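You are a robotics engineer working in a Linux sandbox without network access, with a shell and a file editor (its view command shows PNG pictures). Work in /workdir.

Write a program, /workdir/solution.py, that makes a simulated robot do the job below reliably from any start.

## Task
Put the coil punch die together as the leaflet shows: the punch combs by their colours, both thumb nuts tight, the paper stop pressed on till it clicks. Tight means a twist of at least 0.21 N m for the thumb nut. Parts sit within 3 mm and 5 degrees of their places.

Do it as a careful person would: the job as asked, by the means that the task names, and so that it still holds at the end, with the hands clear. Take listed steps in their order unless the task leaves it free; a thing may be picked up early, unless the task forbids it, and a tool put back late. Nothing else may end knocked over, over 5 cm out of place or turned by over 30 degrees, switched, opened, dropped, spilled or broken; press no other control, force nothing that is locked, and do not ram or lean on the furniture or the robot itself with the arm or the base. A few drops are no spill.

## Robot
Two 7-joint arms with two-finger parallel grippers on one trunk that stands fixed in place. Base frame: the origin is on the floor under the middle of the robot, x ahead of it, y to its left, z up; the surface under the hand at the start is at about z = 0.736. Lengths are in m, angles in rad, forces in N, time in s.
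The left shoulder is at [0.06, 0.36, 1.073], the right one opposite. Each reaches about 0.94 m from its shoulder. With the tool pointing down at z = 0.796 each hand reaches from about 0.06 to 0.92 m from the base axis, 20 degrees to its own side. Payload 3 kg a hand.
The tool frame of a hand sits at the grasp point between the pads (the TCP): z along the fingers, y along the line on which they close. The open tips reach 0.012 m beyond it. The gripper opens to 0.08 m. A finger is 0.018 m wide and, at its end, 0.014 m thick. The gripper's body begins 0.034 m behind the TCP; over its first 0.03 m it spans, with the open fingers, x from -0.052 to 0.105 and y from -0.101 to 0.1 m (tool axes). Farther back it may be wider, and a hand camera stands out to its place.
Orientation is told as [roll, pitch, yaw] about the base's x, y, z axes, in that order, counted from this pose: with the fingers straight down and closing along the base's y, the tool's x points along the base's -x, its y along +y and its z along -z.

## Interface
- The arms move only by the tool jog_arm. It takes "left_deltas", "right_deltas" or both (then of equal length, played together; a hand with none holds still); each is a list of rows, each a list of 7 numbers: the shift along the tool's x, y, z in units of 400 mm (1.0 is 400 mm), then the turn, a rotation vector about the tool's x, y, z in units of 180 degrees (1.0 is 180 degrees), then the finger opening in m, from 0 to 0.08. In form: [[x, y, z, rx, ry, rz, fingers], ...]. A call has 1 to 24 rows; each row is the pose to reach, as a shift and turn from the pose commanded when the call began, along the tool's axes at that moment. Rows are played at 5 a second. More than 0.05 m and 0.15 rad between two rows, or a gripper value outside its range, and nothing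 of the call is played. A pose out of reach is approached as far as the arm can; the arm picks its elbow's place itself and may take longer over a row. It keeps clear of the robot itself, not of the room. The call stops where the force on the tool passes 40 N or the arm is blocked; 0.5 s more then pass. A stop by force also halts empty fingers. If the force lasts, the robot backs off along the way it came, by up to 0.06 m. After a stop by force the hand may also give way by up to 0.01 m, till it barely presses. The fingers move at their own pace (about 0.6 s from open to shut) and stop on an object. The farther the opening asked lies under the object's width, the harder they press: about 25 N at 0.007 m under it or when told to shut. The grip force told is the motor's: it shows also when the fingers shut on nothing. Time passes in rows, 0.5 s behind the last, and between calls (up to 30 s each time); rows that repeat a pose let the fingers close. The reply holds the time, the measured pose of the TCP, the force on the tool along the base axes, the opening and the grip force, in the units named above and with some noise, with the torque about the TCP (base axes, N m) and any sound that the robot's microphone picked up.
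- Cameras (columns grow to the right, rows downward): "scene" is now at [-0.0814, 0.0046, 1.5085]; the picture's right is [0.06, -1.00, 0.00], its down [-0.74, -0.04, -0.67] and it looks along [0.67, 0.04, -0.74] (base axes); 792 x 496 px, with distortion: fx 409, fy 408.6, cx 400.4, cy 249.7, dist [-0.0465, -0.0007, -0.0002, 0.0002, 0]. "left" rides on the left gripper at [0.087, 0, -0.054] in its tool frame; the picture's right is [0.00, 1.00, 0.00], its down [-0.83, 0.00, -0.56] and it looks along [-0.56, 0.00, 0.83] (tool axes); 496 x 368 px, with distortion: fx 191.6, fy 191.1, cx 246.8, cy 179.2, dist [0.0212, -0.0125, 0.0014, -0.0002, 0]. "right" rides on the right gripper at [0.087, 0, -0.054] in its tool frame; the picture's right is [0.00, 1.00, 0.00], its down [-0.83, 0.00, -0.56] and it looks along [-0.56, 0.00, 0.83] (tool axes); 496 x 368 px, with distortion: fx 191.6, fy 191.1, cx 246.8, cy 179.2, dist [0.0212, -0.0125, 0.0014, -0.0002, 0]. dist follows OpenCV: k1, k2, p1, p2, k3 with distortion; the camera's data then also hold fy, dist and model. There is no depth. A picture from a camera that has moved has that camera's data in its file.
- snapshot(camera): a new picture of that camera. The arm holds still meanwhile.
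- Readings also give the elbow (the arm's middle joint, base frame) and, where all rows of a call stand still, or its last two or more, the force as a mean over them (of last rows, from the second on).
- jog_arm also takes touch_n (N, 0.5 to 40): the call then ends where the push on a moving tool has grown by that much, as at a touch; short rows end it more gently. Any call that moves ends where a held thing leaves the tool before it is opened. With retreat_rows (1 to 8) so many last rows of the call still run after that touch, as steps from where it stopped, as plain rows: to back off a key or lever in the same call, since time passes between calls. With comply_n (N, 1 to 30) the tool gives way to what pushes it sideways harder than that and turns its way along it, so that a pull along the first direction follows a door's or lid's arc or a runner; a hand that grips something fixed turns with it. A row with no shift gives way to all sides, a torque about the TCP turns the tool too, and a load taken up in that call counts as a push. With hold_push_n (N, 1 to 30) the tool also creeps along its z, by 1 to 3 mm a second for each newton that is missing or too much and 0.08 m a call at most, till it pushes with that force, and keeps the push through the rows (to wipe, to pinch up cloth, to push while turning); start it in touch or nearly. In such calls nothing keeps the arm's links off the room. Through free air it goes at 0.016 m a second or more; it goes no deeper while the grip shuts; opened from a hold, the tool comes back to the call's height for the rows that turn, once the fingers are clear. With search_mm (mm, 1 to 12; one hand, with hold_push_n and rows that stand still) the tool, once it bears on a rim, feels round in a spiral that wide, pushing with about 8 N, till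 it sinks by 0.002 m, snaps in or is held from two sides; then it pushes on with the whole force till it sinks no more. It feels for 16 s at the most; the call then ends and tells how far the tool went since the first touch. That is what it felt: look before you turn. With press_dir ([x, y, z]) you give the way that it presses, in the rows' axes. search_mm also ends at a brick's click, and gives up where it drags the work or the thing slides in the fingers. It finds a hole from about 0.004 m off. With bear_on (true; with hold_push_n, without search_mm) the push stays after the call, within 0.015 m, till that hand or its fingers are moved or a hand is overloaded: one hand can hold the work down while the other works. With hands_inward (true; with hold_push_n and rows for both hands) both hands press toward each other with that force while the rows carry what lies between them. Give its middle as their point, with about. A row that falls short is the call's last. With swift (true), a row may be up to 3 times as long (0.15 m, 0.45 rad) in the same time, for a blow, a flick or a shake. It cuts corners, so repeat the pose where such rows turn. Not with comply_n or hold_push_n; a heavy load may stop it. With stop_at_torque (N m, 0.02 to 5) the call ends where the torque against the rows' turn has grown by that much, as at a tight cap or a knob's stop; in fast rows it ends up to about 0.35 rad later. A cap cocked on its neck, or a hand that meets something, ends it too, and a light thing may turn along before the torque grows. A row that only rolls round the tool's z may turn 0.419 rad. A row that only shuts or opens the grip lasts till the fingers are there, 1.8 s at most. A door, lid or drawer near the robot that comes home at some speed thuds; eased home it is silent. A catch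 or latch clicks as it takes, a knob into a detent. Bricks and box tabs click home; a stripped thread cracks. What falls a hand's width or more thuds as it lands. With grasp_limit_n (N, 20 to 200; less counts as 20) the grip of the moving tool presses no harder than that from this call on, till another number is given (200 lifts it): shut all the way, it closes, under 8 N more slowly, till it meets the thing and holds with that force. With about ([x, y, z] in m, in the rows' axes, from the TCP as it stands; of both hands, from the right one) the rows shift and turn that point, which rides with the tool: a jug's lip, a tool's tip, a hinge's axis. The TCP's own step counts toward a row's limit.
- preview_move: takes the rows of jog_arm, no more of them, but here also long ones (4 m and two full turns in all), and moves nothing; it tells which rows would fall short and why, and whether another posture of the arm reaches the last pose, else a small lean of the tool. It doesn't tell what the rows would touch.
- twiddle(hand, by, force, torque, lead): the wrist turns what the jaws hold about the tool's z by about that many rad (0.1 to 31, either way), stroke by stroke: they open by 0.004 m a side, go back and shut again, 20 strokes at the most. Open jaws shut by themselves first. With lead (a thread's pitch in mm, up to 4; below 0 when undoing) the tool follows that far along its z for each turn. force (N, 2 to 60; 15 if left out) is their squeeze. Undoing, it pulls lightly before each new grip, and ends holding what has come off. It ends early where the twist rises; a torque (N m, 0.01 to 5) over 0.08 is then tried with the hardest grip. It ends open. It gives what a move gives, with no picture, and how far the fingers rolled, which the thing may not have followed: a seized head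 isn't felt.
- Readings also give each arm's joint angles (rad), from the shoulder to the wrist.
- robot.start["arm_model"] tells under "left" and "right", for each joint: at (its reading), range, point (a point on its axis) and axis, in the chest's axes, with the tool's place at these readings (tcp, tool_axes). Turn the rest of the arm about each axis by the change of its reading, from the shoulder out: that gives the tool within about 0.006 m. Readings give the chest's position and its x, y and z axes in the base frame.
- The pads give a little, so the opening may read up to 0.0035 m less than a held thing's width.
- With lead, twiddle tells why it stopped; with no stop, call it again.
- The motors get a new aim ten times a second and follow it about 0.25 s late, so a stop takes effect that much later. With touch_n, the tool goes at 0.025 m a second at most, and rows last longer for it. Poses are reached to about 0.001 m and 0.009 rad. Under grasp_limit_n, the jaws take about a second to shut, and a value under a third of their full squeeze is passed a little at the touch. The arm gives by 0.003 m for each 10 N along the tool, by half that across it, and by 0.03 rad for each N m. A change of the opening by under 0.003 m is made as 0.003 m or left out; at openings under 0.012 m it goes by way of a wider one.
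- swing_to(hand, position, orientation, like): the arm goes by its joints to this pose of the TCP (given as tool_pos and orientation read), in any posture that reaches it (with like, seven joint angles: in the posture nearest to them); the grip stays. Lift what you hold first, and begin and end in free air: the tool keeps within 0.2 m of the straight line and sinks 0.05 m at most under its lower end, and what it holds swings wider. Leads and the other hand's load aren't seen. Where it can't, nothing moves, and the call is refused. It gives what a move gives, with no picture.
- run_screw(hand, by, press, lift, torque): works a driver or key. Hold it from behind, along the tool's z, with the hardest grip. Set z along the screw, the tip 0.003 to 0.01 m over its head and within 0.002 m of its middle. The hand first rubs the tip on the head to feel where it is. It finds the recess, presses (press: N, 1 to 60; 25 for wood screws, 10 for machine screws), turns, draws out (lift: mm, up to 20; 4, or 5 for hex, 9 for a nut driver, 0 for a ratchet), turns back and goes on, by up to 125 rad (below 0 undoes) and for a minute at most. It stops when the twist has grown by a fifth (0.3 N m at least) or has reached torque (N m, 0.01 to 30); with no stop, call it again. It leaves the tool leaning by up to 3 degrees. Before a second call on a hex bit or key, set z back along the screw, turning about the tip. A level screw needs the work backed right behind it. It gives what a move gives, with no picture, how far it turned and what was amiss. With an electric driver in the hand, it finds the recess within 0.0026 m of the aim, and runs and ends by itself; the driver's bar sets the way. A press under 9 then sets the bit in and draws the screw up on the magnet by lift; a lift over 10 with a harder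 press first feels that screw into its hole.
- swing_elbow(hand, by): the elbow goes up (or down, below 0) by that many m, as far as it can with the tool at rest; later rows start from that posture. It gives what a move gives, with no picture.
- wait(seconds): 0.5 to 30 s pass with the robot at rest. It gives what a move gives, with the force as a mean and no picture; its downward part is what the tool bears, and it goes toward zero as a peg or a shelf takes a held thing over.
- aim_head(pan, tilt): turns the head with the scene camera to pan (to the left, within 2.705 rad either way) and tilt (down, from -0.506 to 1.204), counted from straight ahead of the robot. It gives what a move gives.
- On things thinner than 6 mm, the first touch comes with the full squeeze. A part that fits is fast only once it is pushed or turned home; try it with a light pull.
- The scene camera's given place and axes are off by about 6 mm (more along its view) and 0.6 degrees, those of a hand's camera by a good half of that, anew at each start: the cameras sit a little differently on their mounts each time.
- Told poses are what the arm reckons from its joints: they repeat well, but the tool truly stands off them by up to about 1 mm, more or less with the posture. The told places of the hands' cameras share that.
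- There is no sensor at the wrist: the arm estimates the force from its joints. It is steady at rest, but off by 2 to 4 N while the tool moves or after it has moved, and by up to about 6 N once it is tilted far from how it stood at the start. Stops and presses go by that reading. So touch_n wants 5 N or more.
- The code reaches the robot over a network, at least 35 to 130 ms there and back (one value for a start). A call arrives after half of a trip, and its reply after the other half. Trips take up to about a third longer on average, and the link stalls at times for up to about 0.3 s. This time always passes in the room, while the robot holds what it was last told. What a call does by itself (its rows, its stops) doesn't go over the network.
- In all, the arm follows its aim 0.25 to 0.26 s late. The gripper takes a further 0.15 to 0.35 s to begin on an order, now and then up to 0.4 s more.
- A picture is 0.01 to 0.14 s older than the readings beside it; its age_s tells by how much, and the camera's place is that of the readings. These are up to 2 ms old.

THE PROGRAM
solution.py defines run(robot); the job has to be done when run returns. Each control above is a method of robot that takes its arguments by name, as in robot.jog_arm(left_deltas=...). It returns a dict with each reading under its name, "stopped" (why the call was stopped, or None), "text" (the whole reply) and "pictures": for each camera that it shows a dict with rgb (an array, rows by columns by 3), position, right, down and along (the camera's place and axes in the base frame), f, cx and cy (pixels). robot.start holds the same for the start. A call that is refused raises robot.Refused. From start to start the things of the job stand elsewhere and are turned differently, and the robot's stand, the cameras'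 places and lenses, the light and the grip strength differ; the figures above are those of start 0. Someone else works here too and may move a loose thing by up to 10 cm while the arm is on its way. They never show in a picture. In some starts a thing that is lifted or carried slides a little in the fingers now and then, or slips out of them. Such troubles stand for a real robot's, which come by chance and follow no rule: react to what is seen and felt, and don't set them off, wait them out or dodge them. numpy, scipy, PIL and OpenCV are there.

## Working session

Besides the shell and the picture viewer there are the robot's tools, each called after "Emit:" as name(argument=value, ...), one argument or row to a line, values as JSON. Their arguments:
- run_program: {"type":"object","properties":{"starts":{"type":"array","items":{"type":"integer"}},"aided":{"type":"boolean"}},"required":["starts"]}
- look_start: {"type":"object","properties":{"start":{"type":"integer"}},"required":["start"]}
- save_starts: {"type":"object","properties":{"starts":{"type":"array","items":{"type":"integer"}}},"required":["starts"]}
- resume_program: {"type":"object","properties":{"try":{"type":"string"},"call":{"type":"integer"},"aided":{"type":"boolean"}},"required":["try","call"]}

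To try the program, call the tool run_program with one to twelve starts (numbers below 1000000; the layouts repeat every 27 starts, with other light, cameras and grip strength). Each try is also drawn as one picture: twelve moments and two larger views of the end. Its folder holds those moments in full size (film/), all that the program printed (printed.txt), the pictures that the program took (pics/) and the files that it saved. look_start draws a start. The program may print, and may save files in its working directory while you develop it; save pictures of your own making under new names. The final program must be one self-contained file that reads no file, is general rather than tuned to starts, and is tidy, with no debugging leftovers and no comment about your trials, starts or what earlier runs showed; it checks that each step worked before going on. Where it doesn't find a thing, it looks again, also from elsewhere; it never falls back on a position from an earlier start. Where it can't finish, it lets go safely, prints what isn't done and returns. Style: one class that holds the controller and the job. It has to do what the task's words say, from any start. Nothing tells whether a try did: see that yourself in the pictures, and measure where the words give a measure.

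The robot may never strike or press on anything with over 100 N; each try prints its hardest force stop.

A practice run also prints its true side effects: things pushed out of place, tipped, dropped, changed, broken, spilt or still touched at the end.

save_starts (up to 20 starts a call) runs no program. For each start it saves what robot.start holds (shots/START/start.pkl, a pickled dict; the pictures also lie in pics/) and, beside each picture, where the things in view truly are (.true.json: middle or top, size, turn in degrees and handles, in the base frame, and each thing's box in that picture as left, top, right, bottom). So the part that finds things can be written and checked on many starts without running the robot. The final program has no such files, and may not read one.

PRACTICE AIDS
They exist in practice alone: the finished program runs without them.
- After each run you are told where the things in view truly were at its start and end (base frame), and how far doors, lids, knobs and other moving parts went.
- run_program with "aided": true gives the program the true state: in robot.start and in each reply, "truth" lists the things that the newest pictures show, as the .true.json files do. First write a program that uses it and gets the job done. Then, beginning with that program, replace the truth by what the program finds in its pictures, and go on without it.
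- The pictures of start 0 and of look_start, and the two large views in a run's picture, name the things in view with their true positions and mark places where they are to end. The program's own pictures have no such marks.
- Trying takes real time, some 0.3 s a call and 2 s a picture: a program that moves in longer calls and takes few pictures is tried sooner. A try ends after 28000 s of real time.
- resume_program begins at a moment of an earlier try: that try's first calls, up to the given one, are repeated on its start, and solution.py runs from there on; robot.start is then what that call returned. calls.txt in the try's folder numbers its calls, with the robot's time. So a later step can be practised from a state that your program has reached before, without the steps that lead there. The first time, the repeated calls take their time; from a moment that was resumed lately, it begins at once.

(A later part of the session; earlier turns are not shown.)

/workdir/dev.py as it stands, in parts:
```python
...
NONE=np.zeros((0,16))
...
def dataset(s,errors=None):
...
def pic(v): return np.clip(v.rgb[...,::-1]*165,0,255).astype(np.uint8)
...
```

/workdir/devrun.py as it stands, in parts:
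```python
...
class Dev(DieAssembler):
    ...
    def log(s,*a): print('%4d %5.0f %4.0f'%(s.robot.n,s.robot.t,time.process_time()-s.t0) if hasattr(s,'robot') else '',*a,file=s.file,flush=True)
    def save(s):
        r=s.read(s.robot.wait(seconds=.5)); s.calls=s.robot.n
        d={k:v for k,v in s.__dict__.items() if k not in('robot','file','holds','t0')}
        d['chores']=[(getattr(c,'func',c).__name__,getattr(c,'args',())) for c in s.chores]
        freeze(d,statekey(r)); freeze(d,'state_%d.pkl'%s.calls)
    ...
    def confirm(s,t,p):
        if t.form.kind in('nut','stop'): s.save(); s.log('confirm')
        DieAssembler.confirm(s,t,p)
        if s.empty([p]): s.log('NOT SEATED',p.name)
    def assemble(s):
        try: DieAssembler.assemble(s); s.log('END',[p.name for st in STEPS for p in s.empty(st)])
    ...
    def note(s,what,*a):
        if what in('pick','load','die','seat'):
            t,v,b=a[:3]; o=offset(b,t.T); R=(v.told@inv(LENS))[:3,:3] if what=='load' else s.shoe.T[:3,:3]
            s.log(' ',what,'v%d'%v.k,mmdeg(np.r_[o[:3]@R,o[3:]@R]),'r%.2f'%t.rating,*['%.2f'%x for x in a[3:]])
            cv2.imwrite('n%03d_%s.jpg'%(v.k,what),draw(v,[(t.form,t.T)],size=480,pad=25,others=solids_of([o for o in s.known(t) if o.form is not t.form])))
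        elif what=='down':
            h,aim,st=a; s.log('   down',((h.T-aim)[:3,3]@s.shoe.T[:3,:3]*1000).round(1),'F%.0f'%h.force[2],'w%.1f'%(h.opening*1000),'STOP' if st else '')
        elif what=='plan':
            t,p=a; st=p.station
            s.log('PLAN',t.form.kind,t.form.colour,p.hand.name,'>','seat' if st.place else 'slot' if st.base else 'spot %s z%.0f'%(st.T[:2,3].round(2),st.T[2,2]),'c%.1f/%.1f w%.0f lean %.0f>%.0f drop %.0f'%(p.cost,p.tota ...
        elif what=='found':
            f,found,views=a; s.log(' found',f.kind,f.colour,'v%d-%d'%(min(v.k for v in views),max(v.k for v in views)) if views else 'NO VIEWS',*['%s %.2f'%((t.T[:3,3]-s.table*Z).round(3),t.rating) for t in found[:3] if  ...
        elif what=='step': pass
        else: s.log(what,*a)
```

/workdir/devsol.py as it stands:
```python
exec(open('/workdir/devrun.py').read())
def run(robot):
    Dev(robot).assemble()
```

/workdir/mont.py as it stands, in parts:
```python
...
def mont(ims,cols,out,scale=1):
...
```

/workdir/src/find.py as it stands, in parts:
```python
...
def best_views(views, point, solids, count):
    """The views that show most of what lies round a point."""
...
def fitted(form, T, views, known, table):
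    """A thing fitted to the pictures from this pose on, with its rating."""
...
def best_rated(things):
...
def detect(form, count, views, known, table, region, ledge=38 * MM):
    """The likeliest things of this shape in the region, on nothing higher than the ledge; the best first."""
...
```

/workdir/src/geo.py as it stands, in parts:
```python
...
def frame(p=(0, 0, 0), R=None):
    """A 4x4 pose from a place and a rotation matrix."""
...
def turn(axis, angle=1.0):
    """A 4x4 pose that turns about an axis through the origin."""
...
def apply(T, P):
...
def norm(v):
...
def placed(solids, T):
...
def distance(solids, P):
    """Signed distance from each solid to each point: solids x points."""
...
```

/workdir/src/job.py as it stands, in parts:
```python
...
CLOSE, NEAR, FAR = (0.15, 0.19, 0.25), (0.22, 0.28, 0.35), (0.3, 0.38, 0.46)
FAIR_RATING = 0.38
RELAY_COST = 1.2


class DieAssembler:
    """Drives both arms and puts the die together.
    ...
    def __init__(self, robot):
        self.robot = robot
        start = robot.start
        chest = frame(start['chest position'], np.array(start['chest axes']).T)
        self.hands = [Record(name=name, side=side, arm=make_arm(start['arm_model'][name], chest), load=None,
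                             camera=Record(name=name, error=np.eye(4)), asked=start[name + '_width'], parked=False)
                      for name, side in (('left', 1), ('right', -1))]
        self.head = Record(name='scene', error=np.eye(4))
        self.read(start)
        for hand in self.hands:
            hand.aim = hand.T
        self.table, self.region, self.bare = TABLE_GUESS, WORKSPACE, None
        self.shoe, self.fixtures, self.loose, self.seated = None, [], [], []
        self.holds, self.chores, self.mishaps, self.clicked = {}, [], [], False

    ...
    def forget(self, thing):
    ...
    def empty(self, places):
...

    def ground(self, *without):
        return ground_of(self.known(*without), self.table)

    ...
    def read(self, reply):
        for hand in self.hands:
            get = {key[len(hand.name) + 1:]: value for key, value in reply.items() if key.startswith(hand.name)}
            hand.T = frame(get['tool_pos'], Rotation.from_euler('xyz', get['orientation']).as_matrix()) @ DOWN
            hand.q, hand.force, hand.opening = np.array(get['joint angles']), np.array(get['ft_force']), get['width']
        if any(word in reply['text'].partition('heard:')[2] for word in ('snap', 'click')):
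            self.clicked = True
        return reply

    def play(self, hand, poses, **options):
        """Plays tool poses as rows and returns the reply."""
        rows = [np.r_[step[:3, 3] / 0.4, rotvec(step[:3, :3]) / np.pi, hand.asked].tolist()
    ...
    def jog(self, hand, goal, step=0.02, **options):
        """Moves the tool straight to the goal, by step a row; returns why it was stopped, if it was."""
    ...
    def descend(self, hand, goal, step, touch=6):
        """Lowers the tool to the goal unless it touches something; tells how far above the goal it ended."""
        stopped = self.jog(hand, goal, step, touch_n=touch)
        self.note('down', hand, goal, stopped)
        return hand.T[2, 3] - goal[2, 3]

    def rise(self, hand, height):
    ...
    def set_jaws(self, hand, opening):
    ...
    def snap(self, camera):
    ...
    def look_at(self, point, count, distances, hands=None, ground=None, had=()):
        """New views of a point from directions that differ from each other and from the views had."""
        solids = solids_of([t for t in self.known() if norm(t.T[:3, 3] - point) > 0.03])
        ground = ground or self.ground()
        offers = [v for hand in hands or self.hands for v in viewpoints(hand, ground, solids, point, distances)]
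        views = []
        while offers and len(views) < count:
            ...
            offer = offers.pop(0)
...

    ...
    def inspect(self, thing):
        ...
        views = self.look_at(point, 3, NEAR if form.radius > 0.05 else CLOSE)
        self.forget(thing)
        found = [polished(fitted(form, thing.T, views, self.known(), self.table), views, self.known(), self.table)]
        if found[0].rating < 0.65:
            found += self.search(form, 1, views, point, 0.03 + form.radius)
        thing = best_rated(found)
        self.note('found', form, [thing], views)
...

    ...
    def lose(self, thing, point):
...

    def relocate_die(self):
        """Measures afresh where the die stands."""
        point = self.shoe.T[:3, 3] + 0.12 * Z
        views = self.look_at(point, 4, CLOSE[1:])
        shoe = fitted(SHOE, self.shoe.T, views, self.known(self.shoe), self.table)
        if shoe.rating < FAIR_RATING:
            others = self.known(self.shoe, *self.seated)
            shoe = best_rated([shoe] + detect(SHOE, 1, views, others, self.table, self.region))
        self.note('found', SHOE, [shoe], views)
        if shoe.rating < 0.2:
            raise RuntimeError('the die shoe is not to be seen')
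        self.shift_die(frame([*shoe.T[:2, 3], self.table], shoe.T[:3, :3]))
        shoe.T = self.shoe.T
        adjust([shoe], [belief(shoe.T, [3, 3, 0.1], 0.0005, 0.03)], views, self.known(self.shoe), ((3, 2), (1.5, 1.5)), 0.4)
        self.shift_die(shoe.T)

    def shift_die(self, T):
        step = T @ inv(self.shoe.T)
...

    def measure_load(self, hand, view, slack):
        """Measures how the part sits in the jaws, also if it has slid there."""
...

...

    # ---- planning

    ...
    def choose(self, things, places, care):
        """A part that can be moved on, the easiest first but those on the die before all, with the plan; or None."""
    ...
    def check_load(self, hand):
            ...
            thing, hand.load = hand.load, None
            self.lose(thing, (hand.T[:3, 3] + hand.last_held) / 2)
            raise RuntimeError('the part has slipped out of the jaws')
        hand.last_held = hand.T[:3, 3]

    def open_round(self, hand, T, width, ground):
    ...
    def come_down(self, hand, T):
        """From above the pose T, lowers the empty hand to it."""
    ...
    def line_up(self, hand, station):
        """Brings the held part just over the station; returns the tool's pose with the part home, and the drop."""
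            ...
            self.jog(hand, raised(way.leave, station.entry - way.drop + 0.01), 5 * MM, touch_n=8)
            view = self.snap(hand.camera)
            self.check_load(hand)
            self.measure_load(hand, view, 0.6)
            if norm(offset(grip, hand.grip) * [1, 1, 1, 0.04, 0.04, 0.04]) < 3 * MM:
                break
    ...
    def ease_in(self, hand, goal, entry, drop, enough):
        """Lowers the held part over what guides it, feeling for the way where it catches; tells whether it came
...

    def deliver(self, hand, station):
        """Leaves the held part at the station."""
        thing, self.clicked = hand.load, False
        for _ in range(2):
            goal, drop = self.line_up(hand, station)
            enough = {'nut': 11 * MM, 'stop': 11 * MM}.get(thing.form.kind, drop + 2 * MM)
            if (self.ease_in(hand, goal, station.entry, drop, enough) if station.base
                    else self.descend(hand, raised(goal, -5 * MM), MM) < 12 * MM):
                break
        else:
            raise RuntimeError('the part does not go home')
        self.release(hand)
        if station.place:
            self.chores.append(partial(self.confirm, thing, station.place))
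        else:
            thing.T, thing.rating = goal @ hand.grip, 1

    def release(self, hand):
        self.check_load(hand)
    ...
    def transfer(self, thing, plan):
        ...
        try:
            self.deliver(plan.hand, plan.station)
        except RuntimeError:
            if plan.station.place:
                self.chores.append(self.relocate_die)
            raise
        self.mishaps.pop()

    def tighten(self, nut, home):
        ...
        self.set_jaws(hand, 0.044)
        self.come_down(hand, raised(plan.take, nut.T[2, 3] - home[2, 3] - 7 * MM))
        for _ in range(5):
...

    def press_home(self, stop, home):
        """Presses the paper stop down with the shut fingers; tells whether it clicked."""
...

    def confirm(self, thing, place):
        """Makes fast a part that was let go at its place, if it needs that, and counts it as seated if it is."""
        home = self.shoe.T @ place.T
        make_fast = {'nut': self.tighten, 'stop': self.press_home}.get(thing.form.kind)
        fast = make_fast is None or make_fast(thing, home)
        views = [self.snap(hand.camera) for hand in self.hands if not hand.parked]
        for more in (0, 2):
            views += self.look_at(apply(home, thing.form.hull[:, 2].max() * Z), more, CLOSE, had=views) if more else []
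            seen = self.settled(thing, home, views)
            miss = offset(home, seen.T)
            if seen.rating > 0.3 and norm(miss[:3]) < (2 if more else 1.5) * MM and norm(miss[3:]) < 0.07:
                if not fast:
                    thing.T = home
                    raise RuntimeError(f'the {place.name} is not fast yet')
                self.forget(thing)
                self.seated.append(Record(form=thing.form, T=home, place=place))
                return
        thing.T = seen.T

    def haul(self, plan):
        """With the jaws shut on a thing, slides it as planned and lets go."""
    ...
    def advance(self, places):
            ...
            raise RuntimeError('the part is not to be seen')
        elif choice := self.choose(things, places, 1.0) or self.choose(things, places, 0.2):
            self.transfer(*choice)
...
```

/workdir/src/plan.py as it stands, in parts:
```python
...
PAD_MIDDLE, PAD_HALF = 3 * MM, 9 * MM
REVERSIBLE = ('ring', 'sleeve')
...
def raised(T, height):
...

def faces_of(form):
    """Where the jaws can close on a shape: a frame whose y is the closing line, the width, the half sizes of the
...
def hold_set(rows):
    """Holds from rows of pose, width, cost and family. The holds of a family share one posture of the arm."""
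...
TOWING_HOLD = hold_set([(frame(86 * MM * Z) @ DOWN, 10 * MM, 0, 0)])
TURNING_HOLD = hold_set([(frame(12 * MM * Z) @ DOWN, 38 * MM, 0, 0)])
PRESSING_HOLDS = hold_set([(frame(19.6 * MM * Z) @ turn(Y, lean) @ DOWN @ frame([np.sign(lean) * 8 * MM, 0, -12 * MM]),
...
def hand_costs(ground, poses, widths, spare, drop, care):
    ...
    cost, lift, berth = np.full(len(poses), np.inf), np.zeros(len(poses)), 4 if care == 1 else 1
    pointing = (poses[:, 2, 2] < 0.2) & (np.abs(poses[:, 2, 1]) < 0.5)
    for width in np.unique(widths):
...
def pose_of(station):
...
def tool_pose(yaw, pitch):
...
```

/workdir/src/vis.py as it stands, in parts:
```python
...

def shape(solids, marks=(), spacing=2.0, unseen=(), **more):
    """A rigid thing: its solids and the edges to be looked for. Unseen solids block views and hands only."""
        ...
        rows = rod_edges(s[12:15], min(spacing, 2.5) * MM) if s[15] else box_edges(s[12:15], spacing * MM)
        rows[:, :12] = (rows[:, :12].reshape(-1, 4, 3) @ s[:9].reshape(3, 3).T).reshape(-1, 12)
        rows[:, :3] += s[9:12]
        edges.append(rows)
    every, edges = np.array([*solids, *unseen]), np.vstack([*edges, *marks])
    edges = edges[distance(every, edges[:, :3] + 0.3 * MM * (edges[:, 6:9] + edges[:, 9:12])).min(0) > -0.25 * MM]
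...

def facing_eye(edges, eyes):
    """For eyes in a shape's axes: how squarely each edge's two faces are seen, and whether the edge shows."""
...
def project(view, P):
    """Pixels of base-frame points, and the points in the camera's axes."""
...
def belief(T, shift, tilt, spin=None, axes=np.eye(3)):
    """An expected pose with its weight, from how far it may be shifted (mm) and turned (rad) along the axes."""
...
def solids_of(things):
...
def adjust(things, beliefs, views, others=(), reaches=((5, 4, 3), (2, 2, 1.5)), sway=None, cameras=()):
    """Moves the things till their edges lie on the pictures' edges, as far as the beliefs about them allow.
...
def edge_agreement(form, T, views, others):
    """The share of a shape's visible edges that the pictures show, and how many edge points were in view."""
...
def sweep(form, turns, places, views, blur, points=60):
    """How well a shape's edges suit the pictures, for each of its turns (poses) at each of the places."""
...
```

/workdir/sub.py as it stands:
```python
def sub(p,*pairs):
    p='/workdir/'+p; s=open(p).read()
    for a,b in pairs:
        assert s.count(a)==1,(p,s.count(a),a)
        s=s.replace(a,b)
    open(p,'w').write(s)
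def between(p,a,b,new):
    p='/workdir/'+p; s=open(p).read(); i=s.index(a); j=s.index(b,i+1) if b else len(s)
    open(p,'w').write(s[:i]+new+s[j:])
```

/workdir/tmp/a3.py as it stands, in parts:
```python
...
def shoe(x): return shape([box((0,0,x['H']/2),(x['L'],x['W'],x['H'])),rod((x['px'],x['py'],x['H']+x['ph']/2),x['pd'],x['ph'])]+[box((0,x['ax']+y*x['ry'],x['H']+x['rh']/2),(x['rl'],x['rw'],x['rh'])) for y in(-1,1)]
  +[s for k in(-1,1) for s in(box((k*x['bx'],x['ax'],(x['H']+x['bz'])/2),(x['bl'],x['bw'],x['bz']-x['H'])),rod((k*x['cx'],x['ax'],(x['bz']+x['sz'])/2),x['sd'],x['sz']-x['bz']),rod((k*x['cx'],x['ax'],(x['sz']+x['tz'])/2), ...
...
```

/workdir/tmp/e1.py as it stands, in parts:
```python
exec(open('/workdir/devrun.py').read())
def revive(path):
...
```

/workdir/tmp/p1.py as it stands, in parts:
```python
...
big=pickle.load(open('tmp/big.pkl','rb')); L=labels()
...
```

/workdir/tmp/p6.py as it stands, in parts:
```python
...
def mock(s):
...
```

```bash
cd /workdir && cat mont.py; python -c "
from mont import mont
import cv2
fs=['020_start3/n033_load','020_start20/n021_load','020_start20/n022_load','020_start20/n051_load','020_start20/n052_load','020_start20/n061_load','020_start25/n079_load','020_start25/n080_load']
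ims=[cv2.imread('runs/'+f+'.jpg') for f in fs]
import numpy as np
ims=[cv2.resize(i,None,fx=360/max(i.shape[:2]),fy=360/max(i.shape[:2])) for i in ims]
ims=[np.pad(i,((0,362-i.shape[0]),(0,362-i.shape[1]),(0,0))) for i in ims]
cv2.imwrite('tmp/m.png',np.vstack([np.hstack(ims[:4]),np.hstack(ims[4:])]))
"; for r in 020_start3 020_start20; do ./lg $r | grep -E -B3 -A8 'load v(33|22|51|61) ' | cut -c1-150; echo; done
```

```text
import sys,pickle,cv2,numpy as np
def mont(ims,cols,out,scale=1):
    ims=[cv2.resize(i,None,fx=scale,fy=scale,interpolation=cv2.INTER_CUBIC) if scale!=1 else i for i in ims]
    h=max(i.shape[0] for i in ims); w=max(i.shape[1] for i in ims)
    ims=[np.pad(i,((0,h-i.shape[0]),(0,w-i.shape[1]),(0,0))) for i in ims]
    while len(ims)%cols: ims.append(np.zeros_like(ims[0]))
    cv2.imwrite(out,np.vstack([np.hstack(ims[i:i+cols]) for i in range(0,len(ims),cols)]))
def snap(run,n):
    r=pickle.load(open(f'/workdir/runs/{run}/snap_{n}.pkl','rb'))
    return list(r['pictures'].values())[0]
 137 251 62 pick v31 [0.3 0.3 -0.5] [0.6 0.2 -0.] r0.80
 140 257 62 down [-0.3 -0.3 -0.3] F1 w49.9 
 144 262 62 load v32 [0.1 0.1 0.4] [0. -0.4 0.] r0.54 0.54 0.55
 150 271 62 load v33 [-5.2 0.1 13.2] [-0.1 -2. 0.3] r0.57 0.45 0.57
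 155 282 62 load v34 [-0.3 0.2 -0.] [0. 0.5 0.1] r0.58 0.58 0.58
 155 282 62 die v34 [-0.1 -0.2 -0.] [0. -0. -0.1] r0.58 180.00
 157 286 62 down [0.1 -0.4 0.1] F1 w25.5 
 158 289 62 down [-0.2 -0.2 0.5] F1 w25.5 
 162 293 62 seat v35 [-0.6 -0. -1.1] [-0. 0.5 0.] r0.81
 163 294 63 PLAN plate slate left > seat c1.1/1.1 w36 lean 20>20 drop 0
 169 302 63 pick v36 [-0.1 -0. 0.] [-0.1 -0.3 0.] r0.88
 172 308 63 down [-0.1 0.1 -0.5] F1 w60.0 

 97 186 63 pick v20 [0.1 0.6 -0.3] [-0.3 -0.5 0.2] r0.75
 100 192 63 down [0.2 -0. 0.2] F2 w35.8 
 104 196 63 load v21 [-0.3 0.1 0.4] [0. -0.8 -0.] r0.45 0.45 0.52
 108 204 63 load v22 [-1.9 -0.6 5.8] [-0.1 0.2 -0.2] r0.57 0.48 0.57
 113 214 64 load v23 [0. -0.3 -0.] [-0. -0. -0.] r0.58 0.58 0.58
 113 214 64 die v23 [0.1 0. -0.] [-0. 0. 0.] r0.50 187.25
 115 219 64 down [-0.4 -0.3 -0.1] F2 w25.4 
 116 221 64 down [-0.2 -0.2 -0.2] F2 w25.4 
 120 226 64 seat v24 [0.2 0.3 -1.] [-0.2 -0.9 0.6] r0.73
 121 227 64 PLAN plate slate left > seat c1.1/1.1 w36 lean 20>20 drop 0
 126 234 64 pick v25 [-0.1 -0.2 -0.1] [0. 0.1 0.] r0.87
 129 239 64 down [0.5 -0.3 0.4] F1 w59.9 
--
 270 458 80 PLAN comb yellow right > seat c3.1/3.1 w16 lean -51>-50 drop 0
 274 465 80 pick v50 [-0.1 0.2 -0.] [0.8 1.3 0.3] r0.60
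 277 471 80 down [0.1 0.4 0.1] F-0 w40.0 
 281 475 80 load v51 [-6.6 0.5 6.4] [-0.1 0.5 0.2] r0.50 0.38 0.50
 287 485 80 load v52 [2.5 0.3 -11.1] [0. -6.5 0.] r0.27 0.00 0.27
 287 485 80 SETBACK the part cannot be put there as it is held
 291 495 80 down [-0.4 -0. 23.4] F-0 w15.3 STOP
 314 529 81 found shoe green v53-56 [0.693 0.272 0.] 0.45
 326 543 83 found comb yellow v57-59 [0.582 0.09 0.01] 0.40
 326 543 83 found comb yellow v57-59 [0.582 0.09 0.01] 0.40
 327 547 92 PLAN comb yellow left > spot [0.59 0.07] z0 c3.5/7.1 w24 lean 59>-30 drop 0
 332 561 92 pick v60 [0.4 0.2 -0.2] [-0.3 -0.4 -0.5] r0.41
 335 566 92 down [0.1 0.2 0.5] F2 w33.1 
 339 571 92 load v61 [-3. -0. 12.5] [-0.1 9.4 0.] r0.50 0.36 0.50
 339 571 92 SETBACK the part cannot be put there as it is held
 344 584 92 down [0.9 -0.4 8.1] F1 w23.2 STOP
 360 609 93 found comb yellow v62-64 [0.594 0.599 0.009] 0.56
 360 609 93 found comb yellow v62-64 [0.594 0.599 0.009] 0.56
 361 611 97 PLAN comb red right > slot c1.1/3.4 w24 lean -10>-10 drop 0
 368 627 97 pick v65 [-0.4 -0.2 -0.1] [0.7 -0.3 0.8] r0.50
 371 632 97 down [-0.1 -0.3 -0.1] F-3 w47.3 
 375 637 97 load v66 [-0.1 0.2 -0.8] [-0.1 -0.1 0.] r0.52 0.52 0.23
```

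View /workdir/tmp/m.png

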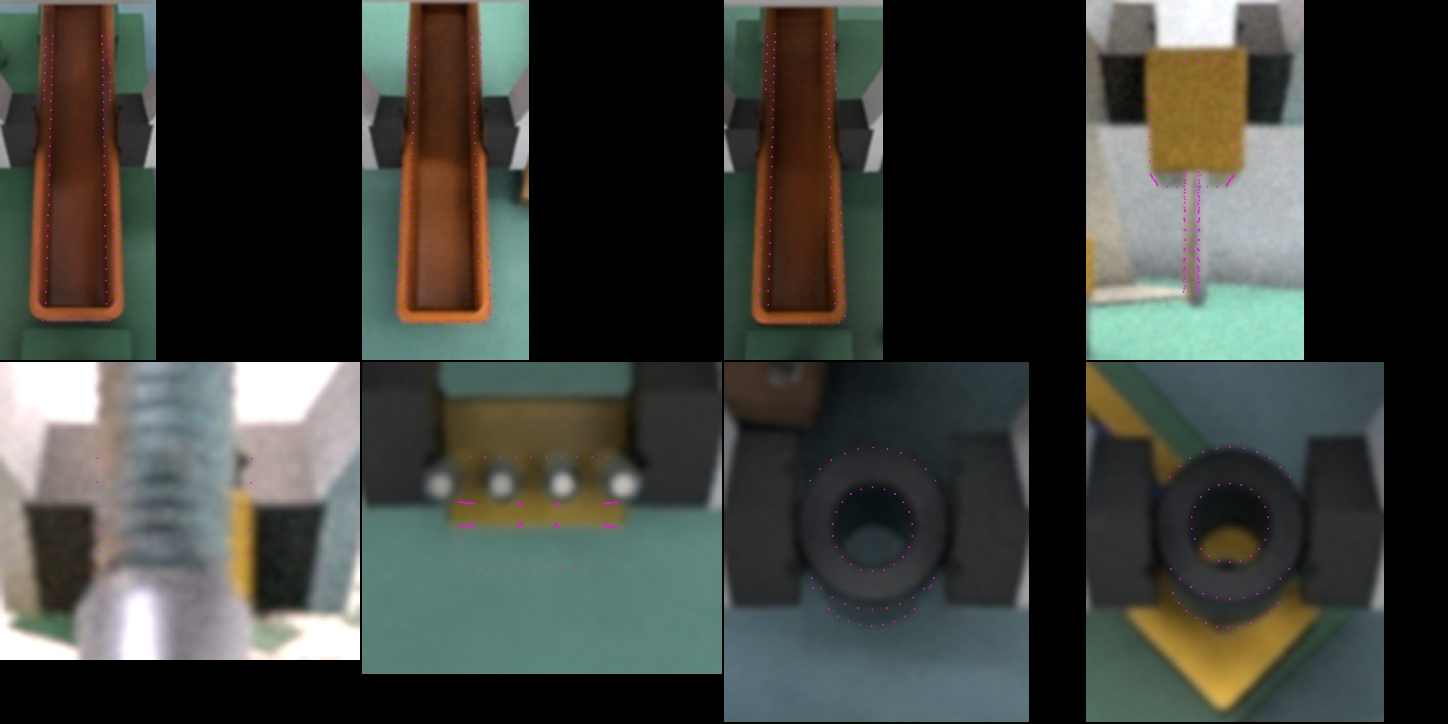

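```bash
cd /workdir && cp -r src old/src_ctx5 && rm src/ctl0.py && cat > tmp/ed.py <<'EOF'
import sys; sys.path.insert(0,'/workdir')
from sub import *
sub('src/vis.py',
('''def shape(solids, marks=()''','''def placed_edges(edges, T):
    out = np.array(edges)
    out[:, :12] = (out[:, :12].reshape(-1, 4, 3) @ T[:3, :3].T).reshape(-1, 12)
    out[:, :3] += T[:3, 3]
    return out


def shape(solids, marks=()'''),
('''        rows[:, :12] = (rows[:, :12].reshape(-1, 4, 3) @ s[:9].reshape(3, 3).T).reshape(-1, 12)
        rows[:, :3] += s[9:12]
        edges.append(rows)
''','''        edges.append(placed_edges(rows, frame(s[9:12], s[:9].reshape(3, 3))))
'''),
('''def facing_eye(''','''def joined(base, parts):
    """A thing and the parts that sit on it as one thing."""
    members = [(t.form, inv(base.T) @ t.T) for t in (base, *parts)]
    form = Record(**vars(base.form))
    form.solids = np.vstack([placed(f.solids, T) for f, T in members])
    form.edges = np.vstack([placed_edges(f.edges, T) for f, T in members])
    return Record(form=form, T=base.T)


def facing_eye('''))
sub('src/plan.py',
('''def faces_of(''','''def lies_at(thing, home, aside, above):
    """Whether a thing stands straight at its home, or so far beside and above it at the most."""
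    miss = inv(home) @ thing.T
    upright = abs(miss[2, 2]) if thing.form.kind in REVERSIBLE else miss[2, 2]
    in_line = 1 if thing.form.solids[0, 15] else abs(miss[0, 0])
    slack = 0.07 if miss[2, 3] < 2 * MM else 0.25
    return norm(miss[:2, 3]) < aside and -2.5 * MM < miss[2, 3] < above and min(upright, in_line) > np.cos(slack)


def faces_of('''),
("pointing = (poses[:, 2, 2] < 0.2) & (np.abs(poses[:, 2, 1]) < 0.5)",
 "pointing = (poses[:, 2, 2] < 0.3 - 0.1 * care) & (np.abs(poses[:, 2, 1]) < 0.6 - 0.1 * care)"))
sub('src/job.py',
("asked=start[name + '_width'], parked=False)","asked=0.08, parked=False)"),
("RELAY_COST = 1.2\n","RELAY_COST = 1.2\nFASTENED_FROM = {'nut': 11 * MM, 'stop': 11 * MM}\n"),
('''            self.clicked = True
        return reply
''','''            self.clicked = True
        if 'left the tool' in (reply.get('stopped') or ''):
            self.read(self.robot.wait(seconds=1.0))
        return reply
'''),
('''        self.note('down', hand, goal, stopped)
''','''        self.note('down', hand, goal, stopped)
        self.check_load(hand)
'''),
('''        ground = ground or self.ground()
''','''        solids = solids[distance(solids, point[None] + 4 * MM * Z)[:, 0] > MM]
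        ground = ground or self.ground()
'''),
('''            self.lose(thing, (hand.T[:3, 3] + hand.last_held) / 2)
            raise RuntimeError('the part has slipped out of the jaws')
        hand.last_held = hand.T[:3, 3]
''','''            self.lose(thing, hand.T[:3, 3])
            raise RuntimeError('the part has slipped out of the jaws')
'''),
('''        self.forget(thing)
        self.rise(hand, 0.03)
        self.measure_load(hand, self.snap(hand.camera), 1.0)
''','''        self.forget(thing)
        self.last_sight = self.snap(hand.camera), hand.T
        self.rise(hand, 0.03)
        self.measure_load(hand, 1.0)
'''),
('''            view = self.snap(hand.camera)
            self.check_load(hand)
            self.measure_load(hand, view, 0.6)
''','''            view = self.measure_load(hand, 0.6)
'''),
("self.mishaps, self.clicked = {}, [], [], False","self.mishaps, self.clicked, self.last_sight = {}, [], [], False, None"),
('''        try:
            self.deliver(plan.hand, plan.station)
        except RuntimeError:
            if plan.station.place:
                self.chores.append(self.relocate_die)
            raise
''','''        self.deliver(plan.hand, plan.station)
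'''),
('''        elif choice := self.choose(things, places, 1.0)''','''        elif begun := [(t, p) for t in things for p in places if p.form is t.form
                       and lies_at(t, self.shoe.T @ p.T, 3 * MM, FASTENED_FROM.get(t.form.kind, 0) + 2 * MM)]:
            self.confirm(*begun[0])
        elif choice := self.choose(things, places, 1.0)'''),
)
between('src/job.py','    def relocate_die','    def shift_die','''    def relocate_die(self):
        """Measures afresh where the die stands."""
        die, others = joined(self.shoe, self.seated), self.known(self.shoe, *self.seated)
        views = self.look_at(die.T[:3, 3] + 0.12 * Z, 4, CLOSE[1:])
        seen = fitted(die.form, die.T, views, others, self.table)
        if seen.rating < FAIR_RATING:
            seen = best_rated([seen] + detect(die.form, 1, views, others, self.table, self.region))
        self.note('found', SHOE, [seen], views)
        if seen.rating < 0.2:
            raise RuntimeError('the die shoe is not to be seen')
        seen.T = frame([*seen.T[:2, 3], self.table], seen.T[:3, :3])
        adjust([seen], [belief(seen.T, [3, 3, 0.1], 0.0005, 0.03)], views, others, ((3, 2), (1.5, 1.5)), 0.4)
        self.shift_die(seen.T)

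''')
between('src/job.py','    def measure_load','    # ---- planning','''    def measure_load(self, hand, slack):
        """Measures how the part sits in the jaws, also if it has slid since the last look; returns the view."""
        view = self.snap(hand.camera)
        self.check_load(hand)
        thing, known, before = hand.load, self.known(), hand.T @ hand.grip
        (last_view, last_pose), self.last_sight = self.last_sight, (view, hand.T)

        def refit(T, slack):
            guess = Record(form=thing.form, T=T)
            prior = belief(T, np.array([slack, 0.3, slack]), np.array([0.006, 0.06 * slack, 0.006]), axes=hand.T[:3, :3])
            adjust([guess], [prior], [view], known, ((5, 4, 3), (2, 1.5)))
            guess.rating, earlier = (edge_agreement(thing.form, pose @ inv(hand.T) @ guess.T, [v], solids_of(known))[0]
                                     for v, pose in ((view, hand.T), (last_view, last_pose)))
            guess.gain = guess.rating - earlier
            return guess

        pads = hand.T @ frame(PAD_MIDDLE * Z)
        turns = np.array([frame(R=pads[:3, :3]) @ turn(Y, a) @ inv(pads) @ before
                          for a in np.arange(-0.7, 0.7, min(0.1, 2 * MM / thing.form.radius))])
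        places = apply(pads, MM * np.array([(x, 0, z) for x in range(-12, 13, 2) for z in range(-12, 13, 2)]))
        scores = sweep(thing.form, turns, places, [view], 2.0)
        tops = zip(*np.unravel_index(np.argsort(-scores, axis=None)[:18:3], scores.shape))
        kept, slid = refit(before, slack), [refit(frame(places[i]) @ turns[j], 3) for i, j in tops]
        best = best_rated([kept] + [s for s in slid if s.gain > kept.gain + 0.2 and s.rating > FAIR_RATING])
        thing.T, thing.rating, hand.grip = best.T, best.rating, inv(hand.T) @ best.T
        self.note('load', thing, view, before, kept.gain, best_rated(slid).gain, kept.rating, best_rated(slid).rating)
        return view

    def measure_base(self, base, view, load):
        """The pose of the shoe or the board as it shows in this view."""
        riders = self.seated if base is self.shoe else []
        seen, others = joined(base, riders), self.known(base, *riders) + [load]
        adjust([seen], [belief(seen.T, 0.2, 0.001, 0.002)], [view], others, ((3, 2), (1.5, 1.5)))
        seen.rating, count = edge_agreement(seen.form, seen.T, [view], solids_of(others))
        self.note('die', seen, view, base.T, count)
        if base is self.shoe and seen.rating < 0.2 and count > 100:
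            self.chores.append(self.relocate_die)
            raise RuntimeError('the die is not where it was')
        return seen.T

    def look_over(self, thing, place, views):
        """Measures how far down a part has gone that was let go at its place."""
        guesses, others = [], self.known(thing)
        for height in np.arange(0, place.drop + 8 * MM, 2.5 * MM):
            guess = Record(form=thing.form, T=raised(self.shoe.T @ place.T, height))
            adjust([guess], [belief(guess.T, [1, 1, 3], 0.04)], views, others, ((3, 2), (1.5, 1.5)))
            guess.rating = edge_agreement(guess.form, guess.T, views, solids_of(others))[0]
            guesses.append(guess)
        best = best_rated(guesses)
        thing.T, thing.rating = best.T, best.rating
        self.note('seat', thing, views[0], self.shoe.T @ place.T)

''')
between('src/job.py','    def deliver','    def release','''    def deliver(self, hand, station):
        """Leaves the held part at the station."""
        thing, self.clicked = hand.load, False
        for _ in range(2):
            goal, drop = self.line_up(hand, station)
            enough = FASTENED_FROM.get(thing.form.kind, drop + 2 * MM)
            if (self.ease_in(hand, goal, station.entry, drop, enough) if station.base
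                    else self.descend(hand, raised(goal, -5 * MM), MM) < 12 * MM):
                break
        else:
            self.chores += [self.relocate_die] * (station.base is self.shoe)
            raise RuntimeError('the part does not go home')
        short = hand.T[2, 3] - goal[2, 3] if station.place and thing.form.kind in FASTENED_FROM else 0
        self.release(hand)
        thing.T, thing.rating = raised(goal, short) @ hand.grip, 1

''')
between('src/job.py',"        self.come_down(hand, raised(plan.take, nut.T",'    def press_home','''        self.come_down(hand, raised(plan.take, max(nut.T[2, 3] - home[2, 3] - 2 * MM, 0)))
        for angle in (15, 15, 10, 10, 10):
            reply = self.read(self.robot.twiddle(hand=hand.name, by=angle, force=15, torque=0.27, lead=1.25))
            hand.aim, hand.asked = hand.T, hand.opening
            upright = tool_pose(np.arctan2(-hand.T[1, 0], -hand.T[0, 0]), 0)
            self.jog(hand, frame([*home[:2, 3], max(hand.T[2, 3], plan.take[2, 3])]) @ upright)
            if reply['stopped']:
                break
        self.jog(hand, hand.aim @ turn(Z, min(hand.arm.high[6] - hand.q[6] - 2.1, 0)))
        self.set_jaws(hand, 0)
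        for _ in range(2):
            self.jog(hand, hand.aim @ turn(Z, 1.0), 0.01)
        self.set_jaws(hand, 0.044)
        self.rise(hand, 0.03)
        return bool(reply['stopped'])

''')
between('src/job.py','    def confirm','    def haul','''    def confirm(self, thing, place):
        """Makes fast a part that lies at its place, if it needs that, and counts it as seated if it is seen so."""
        def is_home(within):
            return thing.rating > 0.3 and lies_at(thing, self.shoe.T @ place.T, within, within)

        make_fast = {'nut': self.tighten, 'stop': self.press_home}.get(thing.form.kind)
        fast = make_fast is None or make_fast(thing, self.shoe.T @ place.T)
        if not (thing.inspected and is_home(2 * MM)):
            self.look_over(thing, place, [self.snap(min(self.hands, key=lambda h: h.parked).camera)])
            if not is_home(1.5 * MM):
                self.relocate_die()
                top = apply(self.shoe.T @ place.T, thing.form.hull[:, 2].max() * Z)
                self.look_over(thing, place, self.look_at(top, 3, CLOSE))
        if not (fast and is_home(2 * MM)):
            thing.rating, thing.inspected = 0, False
            raise RuntimeError(f'the {place.name} is not home yet')
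        self.forget(thing)
        self.seated.append(Record(form=thing.form, T=self.shoe.T @ place.T, place=place))

''')
sub('src/job.py',("lies_at(t, self.shoe.T @ p.T, 3 * MM, FASTENED_FROM.get(t.form.kind, 0) + 2 * MM)","lies_at(t, self.shoe.T @ p.T, 2 * MM, FASTENED_FROM.get(t.form.kind, 0) + 2 * MM)"))
sub('src/plan.py',("TURNING_HOLD = hold_set([(frame(12 * MM * Z)","TURNING_HOLD = hold_set([(frame(8 * MM * Z)"))
sub('devrun.py',('''        if t.form.kind in('nut','stop'): s.save(); s.log('confirm')
        DieAssembler.confirm(s,t,p)
        if s.empty([p]): s.log('NOT SEATED',p.name)
''','''        DieAssembler.confirm(s,t,p)
'''),("not in('robot','file','holds','t0')","not in('robot','file','holds','t0','last_sight')"),("np.arccos(-T[2,2])","np.arccos(min(1,-T[2,2]))"))
EOF
python tmp/ed.py && cp devsol.py solution.py && cat tmp/p6.py tmp/e1.py && grep -n "had" src/job.py
```

```text
__name__='x'; exec(open('/workdir/tmp/p1.py').read())
def mock(s):
    hands,fix,parts,z=world(s); d=DieAssembler.__new__(DieAssembler); V=list(dataset(s,big[s]['E'])[0].values())
    for t in parts: t.inspected=True; t.rating=1
    d.__dict__.update(hands=hands,table=z,shoe=fix[0],fixtures=[fix[3],fix[1],fix[2]],loose=parts,seated=[],holds={(f.kind,f.colour):H[id(f)] for f in ALL[4:]},mishaps=[],chores=[])
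    grid,bare=bare_table(V,[fix[0],fix[3]],z,WORKSPACE); d.region=table_outline(grid,bare,fix[0].T[:3,3])
    filled = cv2.morphologyEx(np.uint8(bare), cv2.MORPH_CLOSE, np.ones((11, 11))); d.bare = grid[cv2.erode(filled, np.ones((9, 9))) > 0]
    d.line=''
    def transfer(t,p):
        st=p.station; t.T=pose_of(st)
        if st.place: d.forget(t); d.seated.append(Record(form=t.form,T=t.T,place=st.place))
        if not st.place or p.cost>2.5: d.line+=' %s%s>%s %.1f/%.1f w%.0f'%(t.form.kind[:2],p.hand.name[0].upper(),'seat' if st.place else 'slot' if st.base else 'spot',p.cost,p.total,p.width*1000)
    def note(*a): d.line+=' %s'%(a,)
    d.transfer=transfer; d.grasp=lambda t,p:None; d.haul=lambda p:None; d.note=note
    return d
if sys.argv[0].endswith('p6.py'):
  S=[int(a) for a in sys.argv[2:]] or range(27)
  for s in S[int(sys.argv[1])::2]:
    d=mock(s); t0=time.time()
    if not d.workable(frame(3*MM*X)@d.shoe.T):
        tow=d.plan_tow(); d.line+=' TOW %s'%(tow and (tow[0].leave-tow[0].take)[:2,3],)
        if tow: d.shoe.T=tow[1]
    t1=time.time()
    for places in STEPS:
        for _ in range(15):
            if not d.empty(places): break
            try: d.advance(d.empty(places))
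            except RuntimeError as e:
                d.line+=' [%s: %s]'%([p.name for p in d.empty(places)],str(e)[:12]); break
        else: d.line+=' LOOP'
    print(s,'%.0f+%.0fs'%(t1-t0,time.time()-t1),d.line,flush=True)
exec(open('/workdir/devrun.py').read())
def revive(path):
    d=DieAssembler.__new__(DieAssembler); d.__dict__.update(thaw(path)); d.holds={}; d.note=lambda *a:None; return d
if __name__=='__main__':
    d=revive('runs/019_start23/state_151.pkl'); v=vload('019_start23',35); h=v.hands[1]
    pan=[t for t in d.loose if t.form is PAN][0]; d.forget(pan); g=d.ground(); p=STEPS[0][0]
    way=d.placement(h,Record(base=d.shoe,T=p.T,drop=p.drop),g); pts=d.riding_points(h)
    H=18*MM-room(g.maps[14],way.leave[None],pts)[0]; q=near_posture(h.arm,raised(way.leave,H),way.leave_posture)
    print(H,h.q,q,link_room(h.arm,g,np.array([h.q,q])),room(g.maps[14],h.T[None],pts))
    print(link_balls(h.arm,np.array([h.q,q])))
    v=vload('019_start7',106); h=v.hands[1]; d=revive('runs/019_start7/state_630.pkl'); d.loose=[]; g=d.ground()
    for n,P in(('body',BODY_POINTS),('fing',finger_points(.02)),('load',apply(h.grip,STOP.hull))):
        W=apply(h.T,P); gap=W[:,2]-g.heights[cells_of(W)]; print(n,gap.min(),P[gap.argmin()])
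    print(link_room(h.arm,g,h.q[None]),h.q)
193:    def look_at(self, point, count, distances, hands=None, ground=None, had=()):
194:        """New views of a point from directions that differ from each other and from the views had."""
201:            ways = np.array([unit(v.T[:3, 3] - point) for v in (*had, *views)] + [-Z])
```

```bash
cd /workdir && cat > tmp/ed.py <<'EOF'
import sys; sys.path.insert(0,'/workdir')
from sub import *
sub('src/job.py',("ground=None, had=()):","ground=None):"),("differ from each other and from the views had.","differ from each other."),("for v in (*had, *views)]","for v in views]"),
('''        elif begun := [(t, p) for t in things for p in places if p.form is t.form
                       and lies_at(t, self.shoe.T @ p.T, 2 * MM, FASTENED_FROM.get(t.form.kind, 0) + 2 * MM)]:
            self.confirm(*begun[0])
''','''        elif arrived := [(t, p) for t in things for p in places if self.has_arrived(t, p)]:
            self.confirm(*arrived[0])
'''),
('''    def ground(self''','''    def has_arrived(self, thing, place):
        """Whether a loose part is at the place, or as near to it as it gets before it is made fast."""
        short = FASTENED_FROM.get(thing.form.kind, 0)
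        return thing.form is place.form and lies_at(thing, self.shoe.T @ place.T, 2 * MM + short / 6, 2 * MM + short)

    def ground(self'''))
sub('tmp/p6.py',("t.T=pose_of(st)","t.T=pose_of(st); t.rating=1"))
EOF
python tmp/ed.py; cat tmp/p1.py | head -20; export OMP_NUM_THREADS=1; (python tmp/p6.py 0 2 6 11 22 & python tmp/p6.py 1 2 6 11 22; wait)
cat > tmp/v1.py <<'EOF'
exec(open('/workdir/tmp/p6.py').read())
ims=[]
for s in (2,6,11):
    V=dataset(s,big[s]['E'])[0]; d=mock(s); B=d.fixtures[1].T
    v=V['scene']; c=project(v,np.array([[.95,.65,.74],[.95,-.55,.74],[.42,.65,.74],[.42,-.55,.74]]))[0]
    ims.append(cv2.resize(pic(v)[110:330,130:660],None,fx=1.4,fy=1.4))
    v=best_views([v for k,v in V.items() if k!='scene'],B[:3,3],NONE,1)[0]; u=project(v,B[None,:3,3])[0][0].astype(int)
    a=np.pad(pic(v),((200,200),(200,200),(0,0)))[u[1]+200-100:u[1]+300,u[0]+200-130:u[0]+330]
    ims.append(cv2.resize(a[::-1,::-1],None,fx=2,fy=2,interpolation=cv2.INTER_CUBIC))
    print(s,'board',B[:2,3],np.degrees(np.arctan2(B[1,0],B[0,0])).round(),'shoe',d.shoe.T[:2,3])
    for t in d.loose:
        if t.form.kind=='comb' and s!=11 or t.form is TOP_BAR and s==6 or t.form is RING and s==11:
            L=inv(B)@t.T; print('  ',t.form.kind,t.form.colour,t.T[:2,3],'on board',(L[:3,3]*1000).round(),'z',L[:3,2].round(1),'x',L[:3,0].round(1),'reach %.3f'%min(norm(t.T[:2,3]-h.arm.points[1][:2]) for h in d.hands))
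mont(ims,2,'/workdir/tmp/m.png')
EOF
python tmp/v1.py
```

```text
exec(open('/workdir/dev.py').read())
big=pickle.load(open('tmp/big.pkl','rb')); L=labels()
t0=time.time(); H={id(f):holds_of(f) for f in ALL[4:]}
print('holds %.1fs'%(time.time()-t0),[len(h.costs) for h in H.values()])
def world(s):
    st=pickle.load(open(f'/workdir/shots/{s}/start.pkl','rb')); chest=frame(st['chest position'],np.array(st['chest axes']).T)
    hands=[Record(name=n,arm=make_arm(st['arm_model'][n],chest)) for n in('left','right')]
    D=dets(s); T=big[s]['T']
    fix=[Record(form=f,T=T[f.kind]) for f in(SHOE,BOARD,RACK)]+[t for t in D if t.form is LEAFLET]
    parts=[Record(form=l.form,T=l.T) for l in L[s]]+[t for t in D if t.form is STOP and t.rating>.5]
    for t in parts:
        if t.form.kind=='plate' and t.T[2,2]<0: t.T=t.T@turn(X,np.pi)
    return hands,fix,parts,T['shoe'][2,3]
if __name__=='__main__':
  S=[int(a) for a in sys.argv[2:]] or range(27)
  for s in S[int(sys.argv[1])::2]:
    hands,fix,parts,z=world(s); shoe=fix[0]; line=''; t0=time.time()
    for step in STEPS:
      for st in step:
        c=[t for t in parts if t.form is st.form]
holds 4.6s [921, 959, 959, 1427, 10760, 10778, 10790, 1237, 854, 3284, 1428]
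6 31+34s  TOW [-0.103 -0.038] coR>seat 2.7/2.7 w24 coR>spot 3.4/7.7 w43 coR>seat 2.8/2.8 w24 [['red comb']: no hand can ] [['top bar']: no hand can ] [['paper stop']: the part is ]
holds 4.6s [921, 959, 959, 1427, 10760, 10778, 10790, 1237, 854, 3284, 1428]
2 12+56s  coL>seat 2.5/2.5 w24 coR>spot 3.4/8.1 w45 coL>seat 3.2/3.2 w24 coR>spot 4.1/8.9 w43 coL>seat 3.3/3.3 w24 coR>spot 4.7/9.7 w22 coR>seat 3.6/3.6 w24 [['blue comb']: no hand can ]
22 12+38s  coR>spot 1.5/6.5 w24 coR>seat 3.5/3.5 w24 coR>seat 3.8/3.8 w24 [['paper stop']: the part is ]
11 13+35s  [['spacer ring']: no hand can ] coR>spot 1.5/6.2 w24 coL>seat 3.1/3.1 w24
holds 4.7s [921, 959, 959, 1427, 10760, 10778, 10790, 1237, 854, 3284, 1428]
2 board [ 0.755 -0.117] 7.0 shoe [0.74  0.168]
   comb blue [0.855 0.002] on board [113. 106.  19.] z [-0.7 -0.7 -0. ] x [ 0.7 -0.7 -0. ] reach 0.872
   comb yellow [ 0.809 -0.086] on board [56. 24. 19.] z [ 0.4 -0.9 -0. ] x [ 0.9  0.4 -0. ] reach 0.797
   comb red [ 0.821 -0.183] on board [ 58. -73.  18.] z [ 0.1  1.  -0. ] x [-1.   0.1  0. ] reach 0.782
   comb yellow [ 0.705 -0.07 ] on board [-44.  53.  18.] z [ 1.  -0.1 -0. ] x [ 0.1  1.  -0. ] reach 0.707
   comb blue [ 0.862 -0.081] on board [110.  23.  18.] z [-0.9 -0.3 -0. ] x [ 0.3 -0.9  0. ] reach 0.849Traceback (most recent call last):
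  File "/workdir/tmp/v1.py", line 4, in <module>
    V=dataset(s,big[s]['E'])[0]; d=mock(s); B=d.fixtures[1].T
                                   ~~~~^^^
  File "<string>", line 3, in mock
  File "<string>", line 10, in world
IndexError: index 6 is out of bounds for axis 0 with size 4
```

View /workdir/tmp/m.png

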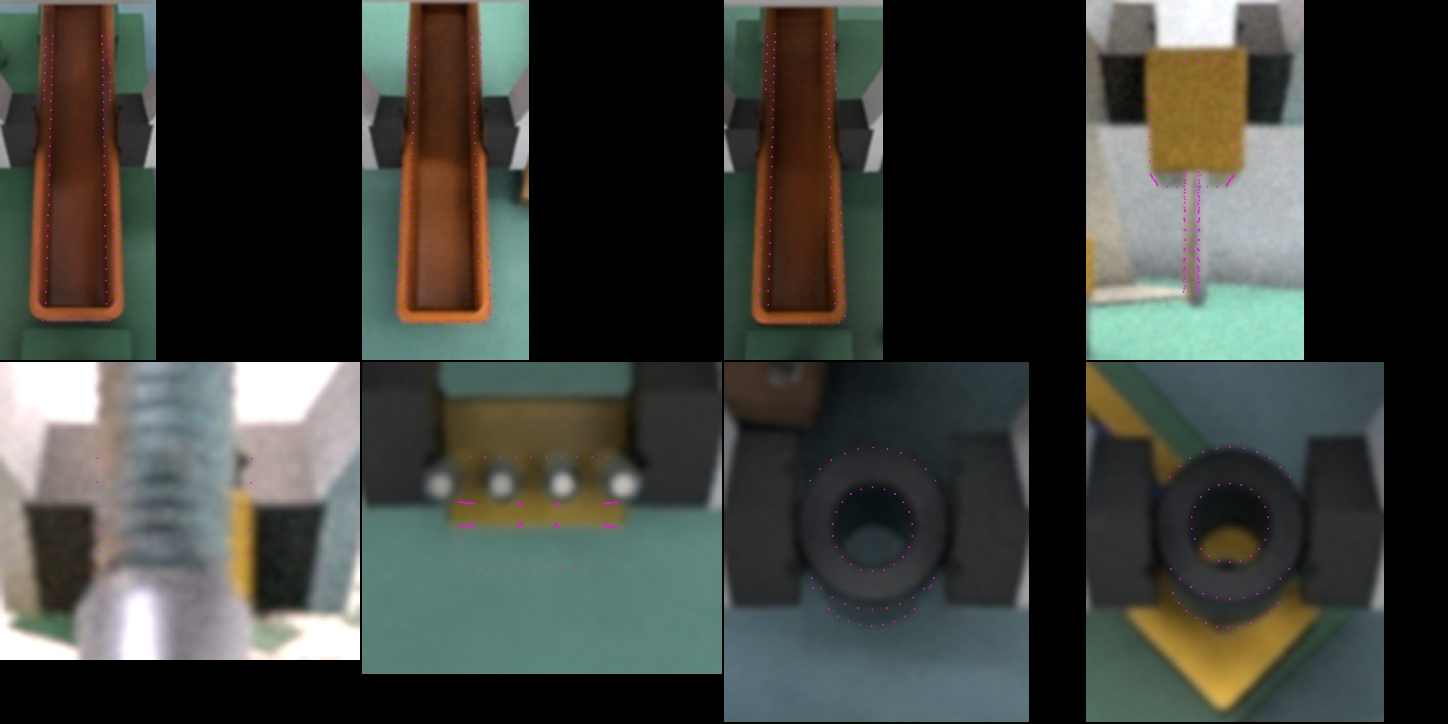

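```bash
cd /workdir && export OMP_NUM_THREADS=1; sed -i 's/L=inv(B)/M=inv(B)/; s/(L\[:3,3\]/(M[:3,3]/; s/L\[:3,2\]/M[:3,2]/; s/L\[:3,0\]/M[:3,0]/' tmp/v1.py && python tmp/v1.py | tail -11
```

```text
   comb blue [ 0.862 -0.081] on board [110.  23.  18.] z [-0.9 -0.3 -0. ] x [ 0.3 -0.9  0. ] reach 0.849
6 board [ 0.722 -0.31 ] -5.0 shoe [ 0.779 -0.049]
   plate steel [0.933 0.313] on board [151. 640.  11.] z [0.3 0.  1. ] x [ 0.1 -1.  -0. ] reach 0.874
   comb blue [ 0.868 -0.184] on board [133. 139.  31.] z [-0.  0.  1.] x [-0.8  0.6 -0. ] reach 0.827
   comb yellow [ 0.833 -0.312] on board [111.   9.  19.] z [-0.  1.  0.] x [-1. -0.  0.] reach 0.775
   comb red [ 0.822 -0.395] on board [108. -75.  18.] z [-0.8 -0.6  0. ] x [ 0.3 -0.3  0.9] reach 0.763
   comb yellow [ 0.875 -0.375] on board [158. -50.  33.] z [-0. -0.  1.] x [0.6 0.8 0. ] reach 0.815
   comb blue [ 0.747 -0.286] on board [23. 26. 19.] z [-1.   0.1  0.1] x [-0.1 -1.  -0. ] reach 0.691
11 board [ 0.62  -0.156] 5.0 shoe [0.658 0.111]
   ring gold [ 0.532 -0.07 ] on board [-79.  94.  20.] z [-0.5 -0.2  0.9] x [-0.8 -0.4 -0.5] reach 0.554
   ring gold [ 0.673 -0.067] on board [61. 84. 13.] z [0. 0. 1.] x [ 1.  -0.1 -0. ] reach 0.679
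```

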